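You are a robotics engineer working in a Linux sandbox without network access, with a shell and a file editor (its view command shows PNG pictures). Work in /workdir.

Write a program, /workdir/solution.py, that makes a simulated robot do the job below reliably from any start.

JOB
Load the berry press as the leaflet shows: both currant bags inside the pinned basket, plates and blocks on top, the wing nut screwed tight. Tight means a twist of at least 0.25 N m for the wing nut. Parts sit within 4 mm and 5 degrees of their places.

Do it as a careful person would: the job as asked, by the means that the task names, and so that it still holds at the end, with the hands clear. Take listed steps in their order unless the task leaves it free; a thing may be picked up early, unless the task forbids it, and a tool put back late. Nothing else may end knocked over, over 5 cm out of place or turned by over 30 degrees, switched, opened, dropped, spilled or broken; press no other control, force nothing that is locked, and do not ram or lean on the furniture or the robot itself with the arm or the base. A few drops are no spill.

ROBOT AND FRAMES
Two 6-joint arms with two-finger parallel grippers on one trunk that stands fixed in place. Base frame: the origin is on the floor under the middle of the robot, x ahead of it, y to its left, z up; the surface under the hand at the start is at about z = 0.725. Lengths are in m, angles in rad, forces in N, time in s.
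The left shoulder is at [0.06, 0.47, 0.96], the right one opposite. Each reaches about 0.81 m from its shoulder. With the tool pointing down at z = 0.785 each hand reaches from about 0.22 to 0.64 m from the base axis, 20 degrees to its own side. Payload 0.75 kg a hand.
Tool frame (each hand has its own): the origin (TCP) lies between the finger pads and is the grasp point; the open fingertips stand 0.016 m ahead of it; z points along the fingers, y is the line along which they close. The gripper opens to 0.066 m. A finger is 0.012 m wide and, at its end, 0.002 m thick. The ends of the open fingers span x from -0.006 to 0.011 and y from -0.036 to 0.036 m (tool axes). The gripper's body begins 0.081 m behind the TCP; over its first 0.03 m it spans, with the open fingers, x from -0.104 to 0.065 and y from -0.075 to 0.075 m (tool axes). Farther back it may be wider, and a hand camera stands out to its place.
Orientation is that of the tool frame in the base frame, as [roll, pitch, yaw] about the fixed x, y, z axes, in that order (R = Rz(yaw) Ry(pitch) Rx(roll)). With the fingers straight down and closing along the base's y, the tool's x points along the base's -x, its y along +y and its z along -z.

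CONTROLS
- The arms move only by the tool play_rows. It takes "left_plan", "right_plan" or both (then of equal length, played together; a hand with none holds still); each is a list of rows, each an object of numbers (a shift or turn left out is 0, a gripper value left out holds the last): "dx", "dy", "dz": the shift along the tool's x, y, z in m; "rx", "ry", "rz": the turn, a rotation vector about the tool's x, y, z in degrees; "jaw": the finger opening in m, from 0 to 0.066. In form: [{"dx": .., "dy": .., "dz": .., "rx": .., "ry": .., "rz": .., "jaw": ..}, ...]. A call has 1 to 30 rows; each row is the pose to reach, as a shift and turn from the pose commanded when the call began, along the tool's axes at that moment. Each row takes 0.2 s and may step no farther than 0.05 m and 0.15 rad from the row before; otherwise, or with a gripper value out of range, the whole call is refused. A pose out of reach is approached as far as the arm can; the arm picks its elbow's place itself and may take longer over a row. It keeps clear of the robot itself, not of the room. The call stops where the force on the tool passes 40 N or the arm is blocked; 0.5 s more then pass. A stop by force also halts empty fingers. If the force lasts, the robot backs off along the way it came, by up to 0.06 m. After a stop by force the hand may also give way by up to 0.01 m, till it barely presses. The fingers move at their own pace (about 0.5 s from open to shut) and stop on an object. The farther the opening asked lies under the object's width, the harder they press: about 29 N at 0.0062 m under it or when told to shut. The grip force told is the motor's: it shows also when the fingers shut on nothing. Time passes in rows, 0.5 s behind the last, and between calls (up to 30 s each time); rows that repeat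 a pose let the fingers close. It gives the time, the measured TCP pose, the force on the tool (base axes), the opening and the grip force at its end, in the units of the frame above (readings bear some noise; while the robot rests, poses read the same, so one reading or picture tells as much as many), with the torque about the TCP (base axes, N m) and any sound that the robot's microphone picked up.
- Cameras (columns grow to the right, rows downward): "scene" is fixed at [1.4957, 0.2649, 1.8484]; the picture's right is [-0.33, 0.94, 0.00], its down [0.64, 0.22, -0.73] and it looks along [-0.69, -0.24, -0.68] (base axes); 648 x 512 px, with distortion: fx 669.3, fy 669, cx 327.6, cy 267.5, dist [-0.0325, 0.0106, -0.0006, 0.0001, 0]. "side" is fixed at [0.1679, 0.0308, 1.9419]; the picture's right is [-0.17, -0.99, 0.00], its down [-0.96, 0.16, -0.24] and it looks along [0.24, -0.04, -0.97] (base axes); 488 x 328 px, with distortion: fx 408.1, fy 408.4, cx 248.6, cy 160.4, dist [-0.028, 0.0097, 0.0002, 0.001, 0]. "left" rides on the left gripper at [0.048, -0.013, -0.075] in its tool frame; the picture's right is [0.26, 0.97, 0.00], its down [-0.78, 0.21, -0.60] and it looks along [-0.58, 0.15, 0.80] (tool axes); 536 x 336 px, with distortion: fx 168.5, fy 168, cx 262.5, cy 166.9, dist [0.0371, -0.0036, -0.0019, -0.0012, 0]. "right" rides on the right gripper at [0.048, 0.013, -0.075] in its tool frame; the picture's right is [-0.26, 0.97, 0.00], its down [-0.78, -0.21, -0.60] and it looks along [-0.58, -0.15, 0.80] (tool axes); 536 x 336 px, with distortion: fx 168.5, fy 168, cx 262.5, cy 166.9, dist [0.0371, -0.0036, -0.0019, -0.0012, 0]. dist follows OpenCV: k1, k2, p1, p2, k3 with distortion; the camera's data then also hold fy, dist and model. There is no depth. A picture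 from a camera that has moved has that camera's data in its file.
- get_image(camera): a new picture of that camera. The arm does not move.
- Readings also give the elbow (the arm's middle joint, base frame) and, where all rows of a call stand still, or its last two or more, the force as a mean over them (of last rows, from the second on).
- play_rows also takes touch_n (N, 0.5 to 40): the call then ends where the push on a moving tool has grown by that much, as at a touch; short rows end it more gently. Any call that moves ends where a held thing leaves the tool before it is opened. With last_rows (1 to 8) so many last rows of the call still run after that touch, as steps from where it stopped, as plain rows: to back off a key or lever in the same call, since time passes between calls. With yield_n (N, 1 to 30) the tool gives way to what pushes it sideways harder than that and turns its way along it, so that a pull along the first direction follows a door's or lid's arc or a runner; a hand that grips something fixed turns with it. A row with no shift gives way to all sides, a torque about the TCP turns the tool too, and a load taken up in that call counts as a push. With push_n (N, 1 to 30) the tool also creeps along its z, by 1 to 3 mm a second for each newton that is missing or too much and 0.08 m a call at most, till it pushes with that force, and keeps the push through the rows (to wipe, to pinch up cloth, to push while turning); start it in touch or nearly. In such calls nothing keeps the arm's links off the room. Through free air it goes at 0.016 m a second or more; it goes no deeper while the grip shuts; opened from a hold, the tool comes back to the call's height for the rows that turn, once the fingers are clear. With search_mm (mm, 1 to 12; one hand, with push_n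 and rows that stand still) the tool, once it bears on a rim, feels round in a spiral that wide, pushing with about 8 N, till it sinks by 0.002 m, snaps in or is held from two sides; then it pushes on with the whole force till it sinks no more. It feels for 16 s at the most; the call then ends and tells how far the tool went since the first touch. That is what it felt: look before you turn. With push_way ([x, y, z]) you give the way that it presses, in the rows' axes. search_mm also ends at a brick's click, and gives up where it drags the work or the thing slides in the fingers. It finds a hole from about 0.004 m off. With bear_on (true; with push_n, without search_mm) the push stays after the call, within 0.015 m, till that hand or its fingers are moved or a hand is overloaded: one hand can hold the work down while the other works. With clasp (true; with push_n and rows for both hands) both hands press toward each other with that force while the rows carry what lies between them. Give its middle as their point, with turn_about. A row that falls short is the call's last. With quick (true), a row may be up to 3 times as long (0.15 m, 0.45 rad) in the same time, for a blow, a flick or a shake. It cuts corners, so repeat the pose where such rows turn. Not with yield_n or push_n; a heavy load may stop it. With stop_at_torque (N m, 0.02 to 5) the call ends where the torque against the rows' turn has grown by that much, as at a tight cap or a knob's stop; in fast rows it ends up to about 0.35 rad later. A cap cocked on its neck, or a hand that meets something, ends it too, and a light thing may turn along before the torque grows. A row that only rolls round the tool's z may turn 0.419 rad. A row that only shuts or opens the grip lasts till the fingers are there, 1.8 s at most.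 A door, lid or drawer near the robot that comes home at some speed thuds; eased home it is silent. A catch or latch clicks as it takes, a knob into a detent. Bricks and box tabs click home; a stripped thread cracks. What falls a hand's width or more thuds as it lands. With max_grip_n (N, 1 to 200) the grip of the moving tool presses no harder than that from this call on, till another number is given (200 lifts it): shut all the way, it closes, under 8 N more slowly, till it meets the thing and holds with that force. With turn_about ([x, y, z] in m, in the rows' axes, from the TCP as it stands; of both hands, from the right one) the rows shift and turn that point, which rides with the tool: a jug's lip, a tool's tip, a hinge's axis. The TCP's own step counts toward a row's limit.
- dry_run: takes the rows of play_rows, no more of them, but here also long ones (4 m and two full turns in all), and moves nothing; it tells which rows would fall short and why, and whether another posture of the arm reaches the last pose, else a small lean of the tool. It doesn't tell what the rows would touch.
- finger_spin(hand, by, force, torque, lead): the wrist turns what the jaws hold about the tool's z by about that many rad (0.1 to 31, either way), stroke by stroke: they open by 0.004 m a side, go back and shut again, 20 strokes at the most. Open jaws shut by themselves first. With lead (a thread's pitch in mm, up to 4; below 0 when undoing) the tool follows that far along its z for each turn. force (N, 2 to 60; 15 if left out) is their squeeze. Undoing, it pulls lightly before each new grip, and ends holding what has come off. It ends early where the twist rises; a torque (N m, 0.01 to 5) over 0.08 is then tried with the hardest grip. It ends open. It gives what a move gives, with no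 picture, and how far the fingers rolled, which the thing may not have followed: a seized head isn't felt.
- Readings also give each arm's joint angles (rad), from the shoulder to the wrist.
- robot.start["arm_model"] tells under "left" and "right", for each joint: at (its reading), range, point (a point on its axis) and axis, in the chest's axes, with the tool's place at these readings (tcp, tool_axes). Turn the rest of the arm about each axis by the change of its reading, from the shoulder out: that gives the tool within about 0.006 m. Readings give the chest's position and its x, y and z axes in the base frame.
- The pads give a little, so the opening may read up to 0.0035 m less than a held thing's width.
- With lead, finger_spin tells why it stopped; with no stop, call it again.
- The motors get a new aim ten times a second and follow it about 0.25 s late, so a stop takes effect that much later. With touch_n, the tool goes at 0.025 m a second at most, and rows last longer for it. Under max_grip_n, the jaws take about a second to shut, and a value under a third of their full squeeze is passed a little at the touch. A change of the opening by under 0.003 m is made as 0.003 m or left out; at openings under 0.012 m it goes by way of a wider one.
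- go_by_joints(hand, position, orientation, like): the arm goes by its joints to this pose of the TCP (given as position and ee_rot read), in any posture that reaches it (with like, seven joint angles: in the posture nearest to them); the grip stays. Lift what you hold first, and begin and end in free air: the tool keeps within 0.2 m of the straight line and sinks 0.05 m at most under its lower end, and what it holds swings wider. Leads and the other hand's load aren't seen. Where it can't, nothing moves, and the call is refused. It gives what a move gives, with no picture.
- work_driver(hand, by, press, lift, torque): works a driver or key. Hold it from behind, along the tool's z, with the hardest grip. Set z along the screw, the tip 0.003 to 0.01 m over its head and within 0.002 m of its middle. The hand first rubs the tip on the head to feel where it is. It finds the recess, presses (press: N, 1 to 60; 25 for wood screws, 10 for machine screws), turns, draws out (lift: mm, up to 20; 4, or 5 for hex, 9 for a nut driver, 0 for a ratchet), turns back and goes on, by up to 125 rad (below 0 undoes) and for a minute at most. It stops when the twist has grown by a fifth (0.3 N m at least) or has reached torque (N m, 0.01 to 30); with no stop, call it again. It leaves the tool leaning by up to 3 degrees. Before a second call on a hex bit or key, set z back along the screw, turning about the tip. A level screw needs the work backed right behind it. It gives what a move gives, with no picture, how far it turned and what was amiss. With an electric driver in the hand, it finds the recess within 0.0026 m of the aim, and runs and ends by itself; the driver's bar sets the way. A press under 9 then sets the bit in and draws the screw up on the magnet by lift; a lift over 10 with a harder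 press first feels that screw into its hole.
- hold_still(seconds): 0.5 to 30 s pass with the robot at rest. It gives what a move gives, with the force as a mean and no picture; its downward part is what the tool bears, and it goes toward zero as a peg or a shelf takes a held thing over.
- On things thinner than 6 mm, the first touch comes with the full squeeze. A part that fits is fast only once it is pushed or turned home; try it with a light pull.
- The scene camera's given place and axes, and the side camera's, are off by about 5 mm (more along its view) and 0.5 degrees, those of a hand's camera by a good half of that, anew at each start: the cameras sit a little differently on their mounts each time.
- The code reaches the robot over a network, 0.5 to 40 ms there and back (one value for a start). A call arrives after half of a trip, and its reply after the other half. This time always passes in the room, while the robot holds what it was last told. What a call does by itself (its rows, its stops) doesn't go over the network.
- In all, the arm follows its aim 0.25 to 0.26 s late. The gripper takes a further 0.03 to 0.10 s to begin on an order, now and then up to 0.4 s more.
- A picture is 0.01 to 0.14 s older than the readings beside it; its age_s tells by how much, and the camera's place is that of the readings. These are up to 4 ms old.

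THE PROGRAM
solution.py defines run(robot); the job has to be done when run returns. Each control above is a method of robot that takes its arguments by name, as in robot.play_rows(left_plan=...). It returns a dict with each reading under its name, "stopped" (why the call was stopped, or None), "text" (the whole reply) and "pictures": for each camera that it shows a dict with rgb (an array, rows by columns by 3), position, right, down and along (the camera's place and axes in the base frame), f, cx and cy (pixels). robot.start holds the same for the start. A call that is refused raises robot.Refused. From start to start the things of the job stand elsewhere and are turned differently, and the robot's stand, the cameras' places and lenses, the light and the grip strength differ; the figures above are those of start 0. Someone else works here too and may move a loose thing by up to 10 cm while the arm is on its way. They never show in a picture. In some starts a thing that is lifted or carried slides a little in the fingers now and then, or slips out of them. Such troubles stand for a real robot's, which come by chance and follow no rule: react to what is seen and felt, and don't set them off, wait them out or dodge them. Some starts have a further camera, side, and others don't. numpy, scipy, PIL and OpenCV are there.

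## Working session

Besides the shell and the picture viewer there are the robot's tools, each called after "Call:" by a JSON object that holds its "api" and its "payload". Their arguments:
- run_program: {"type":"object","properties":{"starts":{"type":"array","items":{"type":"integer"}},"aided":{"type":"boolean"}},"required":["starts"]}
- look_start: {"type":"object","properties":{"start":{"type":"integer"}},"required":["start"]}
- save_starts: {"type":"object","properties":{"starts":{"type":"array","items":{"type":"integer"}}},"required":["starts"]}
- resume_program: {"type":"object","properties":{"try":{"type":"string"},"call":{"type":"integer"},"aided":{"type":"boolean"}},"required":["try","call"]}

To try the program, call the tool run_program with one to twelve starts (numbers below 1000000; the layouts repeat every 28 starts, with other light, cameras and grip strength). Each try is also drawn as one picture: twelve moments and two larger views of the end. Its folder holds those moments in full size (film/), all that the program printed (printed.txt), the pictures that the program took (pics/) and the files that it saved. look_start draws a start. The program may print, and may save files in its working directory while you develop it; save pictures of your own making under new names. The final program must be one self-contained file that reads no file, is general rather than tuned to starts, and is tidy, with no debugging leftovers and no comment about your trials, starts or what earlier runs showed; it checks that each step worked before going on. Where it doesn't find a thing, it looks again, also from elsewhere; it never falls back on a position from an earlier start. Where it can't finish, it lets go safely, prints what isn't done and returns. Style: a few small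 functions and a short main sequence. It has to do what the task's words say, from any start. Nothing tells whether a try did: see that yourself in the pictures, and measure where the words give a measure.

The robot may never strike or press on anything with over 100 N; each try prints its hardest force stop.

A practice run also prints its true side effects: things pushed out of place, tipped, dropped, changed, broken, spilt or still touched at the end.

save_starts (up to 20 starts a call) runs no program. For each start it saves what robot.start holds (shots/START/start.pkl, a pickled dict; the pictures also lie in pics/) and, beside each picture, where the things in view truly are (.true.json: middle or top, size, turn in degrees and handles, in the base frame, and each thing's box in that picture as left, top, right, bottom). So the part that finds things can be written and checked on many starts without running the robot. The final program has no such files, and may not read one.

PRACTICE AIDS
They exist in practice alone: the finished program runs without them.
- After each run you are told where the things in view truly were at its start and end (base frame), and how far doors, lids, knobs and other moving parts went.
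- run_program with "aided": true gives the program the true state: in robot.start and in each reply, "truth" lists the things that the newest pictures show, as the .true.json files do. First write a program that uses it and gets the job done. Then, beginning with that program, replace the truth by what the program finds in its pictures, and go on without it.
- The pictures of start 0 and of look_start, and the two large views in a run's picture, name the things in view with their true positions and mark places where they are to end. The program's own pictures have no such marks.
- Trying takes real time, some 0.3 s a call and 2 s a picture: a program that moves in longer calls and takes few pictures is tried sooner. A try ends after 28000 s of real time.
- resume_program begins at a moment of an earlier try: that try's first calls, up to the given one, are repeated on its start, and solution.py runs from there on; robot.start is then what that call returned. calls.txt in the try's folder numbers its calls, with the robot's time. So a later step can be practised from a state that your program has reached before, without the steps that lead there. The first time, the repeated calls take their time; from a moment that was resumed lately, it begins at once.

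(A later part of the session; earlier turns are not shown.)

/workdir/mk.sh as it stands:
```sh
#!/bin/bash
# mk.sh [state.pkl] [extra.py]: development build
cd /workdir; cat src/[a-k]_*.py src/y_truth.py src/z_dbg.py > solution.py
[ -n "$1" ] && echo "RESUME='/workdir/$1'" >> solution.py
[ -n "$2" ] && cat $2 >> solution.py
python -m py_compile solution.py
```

Call:
{"api": "run_program", "payload": {"starts": [192,193,194,195,196,197,198,199,200,201,202,203], "aided": true}}

```text
start 192: the program ran to its end; ended at 1833 s after 763 calls; force stops 0; side effects: none; picture: runs/029_start192/film.png
truly, at the start (base frame, m): berry press middle [0.484, 0.034, 0.812], turned -91.0 degrees; black-banded basket half middle [0.66, 0.369, 0.775], turned 100.0 degrees; green-banded basket half middle [0.48, 0.205, 0.775], turned -176.0 degrees; currant bag middle [0.555, -0.227, 0.761], turned 92.0 degrees; pressing plate middle [0.588, -0.392, 0.742], turned -59.0 degrees; pressing block middle [0.417, -0.445, 0.737], turned 103.0 degrees; locking pin middle [0.348, 0.459, 0.733], turned -79.0 degrees; currant bag middle [0.415, -0.187, 0.761], turned 158.0 degrees; pressing plate middle [0.281, -0.128, 0.742], turned 164.0 degrees; pressing block middle [0.326, -0.359, 0.737], turned 127.0 degrees; locking pin middle [0.344, 0.247, 0.733], turned -79.0 degrees; wing nut middle [0.506, 0.381, 0.745], turned -92.0 degrees; pin holder middle [0.39, 0.385, 0.742], turned 0.0 degrees
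truly, at the end (base frame, m): berry press middle [0.387, -0.009, 0.812], turned -105.0 degrees; black-banded basket half middle [0.425, -0.019, 0.809], turned -105.0 degrees; green-banded basket half middle [0.368, -0.005, 0.809], turned 76.0 degrees; currant bag middle [0.427, -0.02, 0.795], turned -105.0 degrees; pressing plate middle [0.366, -0.003, 0.848], turned 75.0 degrees; pressing block middle [0.391, -0.031, 0.871], turned -105.0 degrees; locking pin middle [0.378, -0.087, 0.848], turned 71.0 degrees; currant bag middle [0.364, -0.002, 0.795], turned 71.0 degrees; pressing plate middle [0.429, -0.02, 0.848], turned -106.0 degrees; pressing block middle [0.399, 0.009, 0.871], turned -104.0 degrees; locking pin middle [0.416, 0.062, 0.848], turned 15.0 degrees; wing nut middle [0.396, -0.011, 0.902], turned -121.0 degrees; pin holder middle [0.39, 0.385, 0.742], turned 0.0 degrees
[61] The bag sits badly and is taken again.

start 193: the program ran to its end; ended at 1421 s after 592 calls; force stops 0; side effects: none; picture: runs/029_start193/film.png
truly, at the start (base frame, m): berry press middle [0.424, 0.011, 0.812], turned -90.0 degrees; black-banded basket half middle [0.536, 0.242, 0.775], turned 79.0 degrees; green-banded basket half middle [0.341, 0.218, 0.775], turned -20.0 degrees; currant bag middle [0.679, -0.322, 0.761], turned -168.0 degrees; pressing plate middle [0.576, -0.259, 0.742], turned 95.0 degrees; pressing block middle [0.39, -0.156, 0.737], turned 116.0 degrees; locking pin middle [0.291, 0.336, 0.733], turned 66.0 degrees; currant bag middle [0.452, -0.269, 0.761], turned -92.0 degrees; pressing plate middle [0.35, -0.366, 0.742], turned 169.0 degrees; pressing block middle [0.295, -0.15, 0.737], turned -178.0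 degrees; locking pin middle [0.386, 0.323, 0.733], turned -94.0 degrees; wing nut middle [0.548, 0.407, 0.745], turned -134.0 degrees; pin holder middle [0.39, 0.385, 0.742], turned 0.0 degrees
truly, at the end (base frame, m): berry press middle [0.383, 0.007, 0.812], turned -84.0 degrees; black-banded basket half middle [0.421, 0.01, 0.809], turned -84.0 degrees; green-banded basket half middle [0.364, 0.005, 0.809], turned 96.0 degrees; currant bag middle [0.424, 0.013, 0.795], turned -83.0 degrees; pressing plate middle [0.362, 0.006, 0.848], turned 95.0 degrees; pressing block middle [0.394, -0.012, 0.871], turned 96.0 degrees; locking pin middle [0.385, 0.084, 0.848], turned -1.0 degrees; currant bag middle [0.361, 0.004, 0.795], turned 96.0 degrees; pressing plate middle [0.423, 0.011, 0.848], turned -84.0 degrees; pressing block middle [0.39, 0.029, 0.871], turned 96.0 degrees; locking pin middle [0.4, -0.069, 0.848], turned 91.0 degrees; wing nut middle [0.393, 0.008, 0.902], turned 66.0 degrees; pin holder middle [0.39, 0.385, 0.742], turned 0.0 degrees

start 194: the program ran to its end; ended at 1456 s after 605 calls; force stops 0; side effects: none; picture: runs/029_start194/film.png
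truly, at the start (base frame, m): berry press middle [0.49, -0.057, 0.812], turned -98.0 degrees; black-banded basket half middle [0.482, 0.159, 0.775], turned 158.0 degrees; green-banded basket half middle [0.309, 0.189, 0.775], turned -90.0 degrees; currant bag middle [0.664, -0.138, 0.761], turned -95.0 degrees; pressing plate middle [0.511, -0.282, 0.742], turned 64.0 degrees; pressing block middle [0.529, -0.411, 0.737], turned -63.0 degrees; locking pin middle [0.333, 0.319, 0.733], turned 84.0 degrees; currant bag middle [0.356, -0.336, 0.761], turned -104.0 degrees; pressing plate middle [0.673, -0.41, 0.742], turned 156.0 degrees; pressing block middle [0.311, -0.164, 0.737], turned 103.0 degrees; locking pin middle [0.319, 0.361, 0.733], turned -169.0 degrees; wing nut middle [0.636, 0.424, 0.745], turned 175.0 degrees; pin holder middle [0.44, 0.335, 0.742], turned 0.0 degrees
truly, at the end (base frame, m): berry press middle [0.385, 0.003, 0.812], turned -98.0 degrees; black-banded basket half middle [0.423, -0.002, 0.809], turned -98.0 degrees; green-banded basket half middle [0.366, 0.006, 0.809], turned 82.0 degrees; currant bag middle [0.428, 0.0, 0.795], turned -97.0 degrees; pressing plate middle [0.363, 0.008, 0.848], turned 81.0 degrees; pressing block middle [0.395, 0.024, 0.871], turned 84.0 degrees; locking pin middle [0.406, 0.078, 0.848], turned -16.0 degrees; currant bag middle [0.361, 0.007, 0.795], turned 82.0 degrees; pressing plate middle [0.428, -0.001, 0.848], turned -97.0 degrees; pressing block middle [0.391, -0.017, 0.871], turned -97.0 degrees; locking pin middle [0.384, -0.074, 0.848], turned 77.0 degrees; wing nut middle [0.394, 0.002, 0.902], turned 103.0 degrees; pin holder middle [0.44, 0.335, 0.742], turned 0.0 degrees
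[99] Trying again: the pin has shifted

start 195: the program ran to its end; ended at 1755 s after 732 calls; force stops 1, the hardest at 40 N; side effects: none; picture: runs/029_start195/film.png
truly, at the start (base frame, m): berry press middle [0.415, -0.14, 0.812], turned -1.0 degrees; black-banded basket half middle [0.479, 0.083, 0.775], turned 115.0 degrees; green-banded basket half middle [0.339, 0.08, 0.775], turned 91.0 degrees; currant bag middle [0.49, -0.575, 0.761], turned -155.0 degrees; pressing plate middle [0.628, -0.383, 0.742], turned 93.0 degrees; pressing block middle [0.243, -0.053, 0.737], turned -73.0 degrees; locking pin middle [0.501, 0.226, 0.733], turned 32.0 degrees; currant bag middle [0.265, -0.495, 0.761], turned 132.0 degrees; pressing plate middle [0.407, -0.406, 0.742], turned -17.0 degrees; pressing block middle [0.228, -0.191, 0.737], turned 36.0 degrees; locking pin middle [0.312, 0.208, 0.733], turned -113.0 degrees; wing nut middle [0.486, 0.349, 0.745], turned -129.0 degrees; pin holder middle [0.34, 0.285, 0.742], turned 0.0 degrees; leaflet middle [0.704, -0.035, 0.858], turned -97.0 degrees
truly, at the end (base frame, m): berry press middle [0.368, -0.03, 0.812], turned -9.0 degrees; black-banded basket half middle [0.374, 0.008, 0.809], turned -9.0 degrees; green-banded basket half middle [0.365, -0.048, 0.809], turned 171.0 degrees; currant bag middle [0.375, 0.012, 0.795], turned -8.0 degrees; pressing plate middle [0.374, 0.011, 0.848], turned -9.0 degrees; pressing block middle [0.39, -0.022, 0.871], turned 172.0 degrees; locking pin middle [0.445, -0.033, 0.848], turned -3.0 degrees; currant bag middle [0.365, -0.051, 0.795], turned 171.0 degrees; pressing plate middle [0.365, -0.05, 0.848], turned 170.0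 degrees; pressing block middle [0.349, -0.018, 0.871], turned -8.0 degrees; locking pin middle [0.294, -0.008, 0.848], turned 76.0 degrees; wing nut middle [0.369, -0.02, 0.902], turned 125.0 degrees; pin holder middle [0.34, 0.285, 0.742], turned 0.0 degrees
[45] Trying again: the right arm was stopped: stopped in row 6 (right hand): the force on the tool passed its limit at 40 N (the readings are from after the stop); the commanded pose is now the measured one
[138] Trying again: the pin has shifted

start 196: the program ran to its end; ended at 1758 s after 728 calls; force stops 0; side effects: none; picture: runs/029_start196/film.png
truly, at the start (base frame, m): berry press middle [0.55, -0.1, 0.812], turned -90.0 degrees; black-banded basket half middle [0.61, 0.106, 0.775], turned -90.0 degrees; green-banded basket half middle [0.483, 0.11, 0.775], turned 81.0 degrees; currant bag middle [0.652, -0.367, 0.761], turned -13.0 degrees; pressing plate middle [0.753, -0.478, 0.742], turned -63.0 degrees; pressing block middle [0.442, -0.258, 0.737], turned -126.0 degrees; locking pin middle [0.384, 0.198, 0.733], turned 11.0 degrees; currant bag middle [0.384, -0.152, 0.761], turned 90.0 degrees; pressing plate middle [0.547, -0.343, 0.742], turned -97.0 degrees; pressing block middle [0.403, -0.335, 0.737], turned -89.0 degrees; locking pin middle [0.596, 0.251, 0.733], turned 90.0 degrees; wing nut middle [0.472, 0.419, 0.745], turned -24.0 degrees; pin holder middle [0.49, 0.285, 0.742], turned 0.0 degrees
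truly, at the end (base frame, m): berry press middle [0.422, -0.016, 0.812], turned -111.0 degrees; black-banded basket half middle [0.458, -0.03, 0.809], turned -110.0 degrees; green-banded basket half middle [0.404, -0.01, 0.809], turned 69.0 degrees; currant bag middle [0.402, -0.007, 0.795], turned 70.0 degrees; pressing plate middle [0.402, -0.007, 0.848], turned 68.0 degrees; pressing block middle [0.425, -0.037, 0.871], turned -111.0 degrees; locking pin middle [0.458, 0.052, 0.848], turned 6.0 degrees; currant bag middle [0.461, -0.03, 0.795], turned -112.0 degrees; pressing plate middle [0.462, -0.03, 0.848], turned -111.0 degrees; pressing block middle [0.438, 0.002, 0.871], turned 70.0 degrees; locking pin middle [0.404, -0.092, 0.848], turned 65.0 degrees; wing nut middle [0.431, -0.019, 0.902], turned 55.0 degrees; pin holder middle [0.49, 0.285, 0.742], turned 0.0 degrees
[17] Trying again: the green is not where it was
[174] Trying again: the fingers did not get round the plate

start 197: the program ran to its end; ended at 1515 s after 632 calls; force stops 0; side effects: none; picture: runs/029_start197/film.png
truly, at the start (base frame, m): berry press middle [0.434, -0.083, 0.812], turned -102.0 degrees; black-banded basket half middle [0.402, 0.119, 0.775], turned 165.0 degrees; green-banded basket half middle [0.503, 0.314, 0.775], turned -22.0 degrees; currant bag middle [0.277, -0.477, 0.761], turned 150.0 degrees; pressing plate middle [0.456, -0.339, 0.742], turned 92.0 degrees; pressing block middle [0.39, -0.502, 0.737], turned -21.0 degrees; locking pin middle [0.217, 0.238, 0.733], turned 141.0 degrees; currant bag middle [0.35, -0.26, 0.761], turned 159.0 degrees; pressing plate middle [0.57, -0.453, 0.742], turned -134.0 degrees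; pressing block middle [0.242, -0.112, 0.737], turned 122.0 degrees; locking pin middle [0.593, 0.104, 0.733], turned -169.0 degrees; wing nut middle [0.283, 0.39, 0.745], turned 126.0 degrees; pin holder middle [0.34, 0.285, 0.742], turned 0.0 degrees; leaflet middle [0.731, -0.113, 0.858], turned -90.0 degrees
truly, at the end (base frame, m): berry press middle [0.352, -0.039, 0.812], turned -107.0 degrees; black-banded basket half middle [0.389, -0.049, 0.809], turned -106.0 degrees; green-banded basket half middle [0.334, -0.032, 0.809], turned 74.0 degrees; currant bag middle [0.33, -0.033, 0.795], turned 74.0 degrees; pressing plate middle [0.392, -0.05, 0.848], turned -107.0 degrees; pressing block middle [0.357, -0.061, 0.871], turned -105.0 degrees; locking pin middle [0.341, -0.114, 0.848], turned 40.0 degrees; currant bag middle [0.393, -0.049, 0.795], turned -106.0 degrees; pressing plate middle [0.332, -0.032, 0.848], turned 73.0 degrees; pressing block middle [0.369, -0.021, 0.871], turned 74.0 degrees; locking pin middle [0.384, 0.033, 0.848], turned -5.0 degrees; wing nut middle [0.361, -0.041, 0.902], turned -115.0 degrees; pin holder middle [0.34, 0.285, 0.742], turned 0.0 degrees

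start 198: the program ran to its end; ended at 1755 s after 739 calls; force stops 0; side effects: none; picture: runs/029_start198/film.png
truly, at the start (base frame, m): berry press middle [0.555, -0.106, 0.812], turned -98.0 degrees; black-banded basket half middle [0.587, 0.092, 0.775], turned -159.0 degrees; green-banded basket half middle [0.435, 0.124, 0.775], turned 87.0 degrees; currant bag middle [0.533, -0.337, 0.761], turned -107.0 degrees; pressing plate middle [0.466, -0.501, 0.742], turned 86.0 degrees; pressing block middle [0.344, 0.065, 0.737], turned 2.0 degrees; locking pin middle [0.472, 0.379, 0.733], turned -77.0 degrees; currant bag middle [0.751, -0.326, 0.761], turned 0.0 degrees; pressing plate middle [0.413, -0.346, 0.742], turned 179.0 degrees; pressing block middle [0.629, -0.447, 0.737], turned -172.0 degrees; locking pin middle [0.619, 0.192, 0.733], turned 110.0 degrees; wing nut middle [0.327, 0.3, 0.745], turned -159.0 degrees; pin holder middle [0.44, 0.285, 0.742], turned 0.0 degrees
truly, at the end (base frame, m): berry press middle [0.358, -0.039, 0.812], turned -107.0 degrees; black-banded basket half middle [0.394, -0.049, 0.809], turned -107.0 degrees; green-banded basket half middle [0.34, -0.033, 0.809], turned 73.0 degrees; currant bag middle [0.338, -0.032, 0.795], turned 74.0 degrees; pressing plate middle [0.337, -0.032, 0.848], turned 74.0 degrees; pressing block middle [0.371, -0.021, 0.871], turned 74.0 degrees; locking pin middle [0.39, 0.032, 0.848], turned -21.0 degrees; currant bag middle [0.396, -0.05, 0.795], turned -107.0 degrees; pressing plate middle [0.399, -0.05, 0.848], turned -107.0 degrees; pressing block middle [0.363, -0.061, 0.871], turned 75.0 degrees; locking pin middle [0.344, -0.115, 0.848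], turned 57.0 degrees; wing nut middle [0.367, -0.042, 0.902], turned -160.0 degrees; pin holder middle [0.44, 0.285, 0.742], turned 0.0 degrees

start 199: the program ran to its end; ended at 1434 s after 600 calls; force stops 0; side effects: none; picture: runs/029_start199/film.png
truly, at the start (base frame, m): berry press middle [0.451, -0.05, 0.812], turned -90.0 degrees; black-banded basket half middle [0.519, 0.19, 0.775], turned -98.0 degrees; green-banded basket half middle [0.286, 0.367, 0.775], turned 85.0 degrees; currant bag middle [0.678, -0.275, 0.761], turned 102.0 degrees; pressing plate middle [0.557, -0.336, 0.742], turned -72.0 degrees; pressing block middle [0.553, -0.206, 0.737], turned 67.0 degrees; locking pin middle [0.303, 0.211, 0.733], turned 156.0 degrees; currant bag middle [0.337, -0.218, 0.761], turned -46.0 degrees; pressing plate middle [0.431, -0.349, 0.742], turned -84.0 degrees; pressing block middle [0.333, -0.322, 0.737], turned 57.0 degrees; locking pin middle [0.338, 0.113, 0.733], turned -173.0 degrees; wing nut middle [0.642, 0.308, 0.745], turned 9.0 degrees; pin holder middle [0.39, 0.335, 0.742], turned 0.0 degrees; leaflet middle [0.764, 0.038, 0.858], turned -88.0 degrees
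truly, at the end (base frame, m): berry press middle [0.387, 0.005, 0.812], turned -88.0 degrees; black-banded basket half middle [0.425, 0.007, 0.809], turned -87.0 degrees; green-banded basket half middle [0.368, 0.004, 0.809], turned 92.0 degrees; currant bag middle [0.429, 0.008, 0.795], turned -87.0 degrees; pressing plate middle [0.428, 0.008, 0.848], turned -87.0 degrees; pressing block middle [0.399, -0.013, 0.871], turned 93.0 degrees; locking pin middle [0.394, 0.083, 0.848], turned -8.0 degrees; currant bag middle [0.365, 0.003, 0.795], turned 91.0 degrees; pressing plate middle [0.365, 0.006, 0.848], turned 92.0 degrees; pressing block middle [0.395, 0.027, 0.871], turned 92.0 degrees; locking pin middle [0.4, -0.071, 0.848], turned 67.0 degrees; wing nut middle [0.396, 0.006, 0.902], turned -120.0 degrees; pin holder middle [0.39, 0.335, 0.742], turned 0.0 degrees

start 200: the program ran to its end; ended at 1700 s after 726 calls; force stops 0; side effects: none; picture: runs/029_start200/film.png
truly, at the start (base frame, m): berry press middle [0.543, -0.107, 0.812], turned -100.0 degrees; black-banded basket half middle [0.599, 0.214, 0.775], turned -11.0 degrees; green-banded basket half middle [0.384, 0.117, 0.775], turned -51.0 degrees; currant bag middle [0.684, -0.381, 0.761], turned -3.0 degrees; pressing plate middle [0.569, -0.341, 0.742], turned 105.0 degrees; pressing block middle [0.342, -0.196, 0.737], turned 115.0 degrees; locking pin middle [0.585, 0.375, 0.733], turned -66.0 degrees; currant bag middle [0.351, -0.322, 0.761], turned -92.0 degrees; pressing plate middle [0.389, -0.507, 0.742], turned -131.0 degrees; pressing block middle [0.467, -0.335, 0.737], turned 155.0 degrees; locking pin middle [0.316, 0.272, 0.733], turned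 46.0 degrees; wing nut middle [0.431, 0.389, 0.745], turned 16.0 degrees; pin holder middle [0.44, 0.285, 0.742], turned 0.0 degrees
truly, at the end (base frame, m): berry press middle [0.399, 0.005, 0.812], turned -129.0 degrees; black-banded basket half middle [0.43, -0.018, 0.809], turned -129.0 degrees; green-banded basket half middle [0.384, 0.018, 0.809], turned 51.0 degrees; currant bag middle [0.383, 0.019, 0.795], turned 50.0 degrees; pressing plate middle [0.382, 0.021, 0.848], turned 50.0 degrees; pressing block middle [0.419, 0.017, 0.871], turned -129.0 degrees; locking pin middle [0.359, -0.06, 0.848], turned 39.0 degrees; currant bag middle [0.431, -0.021, 0.795], turned -129.0 degrees; pressing plate middle [0.431, -0.021, 0.848], turned -130.0 degrees; pressing block middle [0.394, -0.017, 0.871], turned -130.0 degrees; locking pin middle [0.455, 0.06, 0.848], turned -10.0 degrees; wing nut middle [0.406, -0.001, 0.902], turned 81.0 degrees; pin holder middle [0.44, 0.285, 0.742], turned 0.0 degrees
[143] Trying again: the plate is not where it was

start 201: the program ran to its end; ended at 1122 s after 402 calls; force stops 2, the hardest at 40 N; side effects: none; picture: runs/029_start201/film.png
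truly, at the start (base frame, m): berry press middle [0.451, -0.1, 0.812], turned -90.0 degrees; black-banded basket half middle [0.48, 0.113, 0.775], turned 76.0 degrees; green-banded basket half middle [0.32, 0.13, 0.775], turned -45.0 degrees; currant bag middle [0.572, -0.316, 0.761], turned -89.0 degrees; pressing plate middle [0.27, -0.24, 0.742], turned -87.0 degrees; pressing block middle [0.282, -0.063, 0.737], turned 11.0 degrees; locking pin middle [0.35, 0.373, 0.733], turned 50.0 degrees; currant bag middle [0.441, -0.283, 0.761], turned 139.0 degrees; pressing plate middle [0.493, -0.439, 0.742], turned -3.0 degrees; pressing block middle [0.316, -0.447, 0.737], turned 55.0 degrees; locking pin middle [0.623, 0.38, 0.733], turned -71.0 degrees; wing nut middle [0.489, 0.28, 0.745], turned -79.0 degrees; pin holder middle [0.39, 0.285, 0.742], turned 0.0 degrees
truly, at the end (base frame, m): berry press middle [0.423, -0.037, 0.812], turned -104.0 degrees; black-banded basket half middle [0.46, -0.046, 0.809], turned -104.0 degrees; green-banded basket half middle [0.443, 0.186, 0.762], turned 34.0 degrees; currant bag middle [0.402, -0.031, 0.795], turned 76.0 degrees; pressing plate middle [0.27, -0.24, 0.742], turned -87.0 degrees; pressing block middle [0.282, -0.063, 0.737], turned 11.0 degrees; locking pin middle [0.35, 0.373, 0.733], turned 50.0 degrees; currant bag middle [0.464, -0.047, 0.795], turned -105.0 degrees; pressing plate middle [0.493, -0.439, 0.742], turned -3.0 degrees; pressing block middle [0.316, -0.447, 0.737], turned 55.0 degrees; locking pin middle [0.623, 0.38, 0.733], turned -71.0 degrees; wing nut middle [0.491, 0.284, 0.745], turned -74.0 degrees; pin holder middle [0.39, 0.285, 0.742], turned 0.0 degrees
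[27] Trying again: the right arm was stopped: stopped in row 7 (right hand): the force on the tool passed its limit at 40 N (the readings are from after the stop); the commanded pose is now the measured one
[32] Trying again: the right arm was stopped: stopped in row 9 (right hand): the force on the tool passed its limit at 40 N (the readings are from after the stop); the commanded pose is now the measured one
[69] The bag sits badly and is taken again.
[81] Trying again: the black is not where it was
[165] Not done: the green is not to be found. Still to go in: green, pin, pin, plate, plate, block, block, nut. Nut tight: False.

start 202: the program ran to its end; ended at 1723 s after 701 calls; force stops 0; side effects: none; picture: runs/029_start202/film.png
truly, at the start (base frame, m): berry press middle [0.468, -0.11, 0.812], turned 93.0 degrees; black-banded basket half middle [0.566, 0.154, 0.775], turned -89.0 degrees; green-banded basket half middle [0.387, 0.097, 0.775], turned 165.0 degrees; currant bag middle [0.628, -0.295, 0.761], turned -7.0 degrees; pressing plate middle [0.651, -0.434, 0.742], turned -150.0 degrees; pressing block middle [0.339, -0.296, 0.737], turned 66.0 degrees; locking pin middle [0.343, 0.346, 0.733], turned -14.0 degrees; currant bag middle [0.52, -0.289, 0.761], turned 93.0 degrees; pressing plate middle [0.438, -0.474, 0.742], turned 98.0 degrees; pressing block middle [0.321, -0.426, 0.737], turned -1.0 degrees; locking pin middle [0.331, 0.211, 0.733], turned -86.0 degrees; wing nut middle [0.604, 0.377, 0.745], turned 59.0 degrees; pin holder middle [0.44, 0.285, 0.742], turned 0.0 degrees
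truly, at the end (base frame, m): berry press middle [0.376, -0.058, 0.812], turned 87.0 degrees; black-banded basket half middle [0.337, -0.056, 0.809], turned 88.0 degrees; green-banded basket half middle [0.396, -0.057, 0.809], turned -92.0 degrees; currant bag middle [0.399, -0.059, 0.795], turned -94.0 degrees; pressing plate middle [0.398, -0.059, 0.848], turned -93.0 degrees; pressing block middle [0.367, -0.078, 0.871], turned 87.0 degrees; locking pin middle [0.37, 0.02, 0.848], turned -14.0 degrees; currant bag middle [0.335, -0.054, 0.795], turned 86.0 degrees; pressing plate middle [0.335, -0.054, 0.848], turned 87.0 degrees; pressing block middle [0.367, -0.035, 0.871], turned 86.0 degrees; locking pin middle [0.364, -0.133, 0.848], turned 52.0 degrees; wing nut middle [0.367, -0.057, 0.902], turned -133.0 degrees; pin holder middle [0.44, 0.285, 0.742], turned 0.0 degrees
[35] Trying again: the bag is not where it was

start 203: the program ran to its end; ended at 1651 s after 675 calls; force stops 0; side effects: none; picture: runs/029_start203/film.png
truly, at the start (base frame, m): berry press middle [0.459, -0.028, 0.812], turned -6.0 degrees; black-banded basket half middle [0.25, -0.001, 0.775], turned 103.0 degrees; green-banded basket half middle [0.302, 0.183, 0.775], turned -29.0 degrees; currant bag middle [0.545, -0.298, 0.761], turned -76.0 degrees; pressing plate middle [0.509, -0.423, 0.742], turned 36.0 degrees; pressing block middle [0.328, -0.223, 0.737], turned -40.0 degrees; locking pin middle [0.438, 0.324, 0.733], turned 11.0 degrees; currant bag middle [0.424, -0.279, 0.761], turned 67.0 degrees; pressing plate middle [0.221, -0.207, 0.742], turned 86.0 degrees; pressing block middle [0.33, -0.343, 0.737], turned 161.0 degrees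; locking pin middle [0.578, 0.315, 0.733], turned -149.0 degrees; wing nut middle [0.47, 0.19, 0.745], turned -52.0 degrees; pin holder middle [0.34, 0.335, 0.742], turned 0.0 degrees
truly, at the end (base frame, m): berry press middle [0.399, -0.001, 0.812], turned -1.0 degrees; black-banded basket half middle [0.4, 0.037, 0.809], turned -1.0 degrees; green-banded basket half middle [0.399, -0.019, 0.809], turned 179.0 degrees; currant bag middle [0.398, -0.024, 0.795], turned 180.0 degrees; pressing plate middle [0.398, -0.023, 0.848], turned 180.0 degrees; pressing block middle [0.378, 0.009, 0.871], turned 179.0 degrees; locking pin middle [0.476, 0.008, 0.848], turned 21.0 degrees; currant bag middle [0.399, 0.042, 0.795], turned 0.0 degrees; pressing plate middle [0.4, 0.041, 0.848], turned -1.0 degrees; pressing block middle [0.42, 0.01, 0.871], turned 0.0 degrees; locking pin middle [0.323, 0.01, 0.848], turned 94.0 degrees; wing nut middle [0.399, 0.009, 0.902], turned 83.0 degrees; pin holder middle [0.34, 0.335, 0.742], turned 0.0 degrees
[28] Trying again: the bag is not where it was
[92] Trying again: the green has turned between the fingers
```

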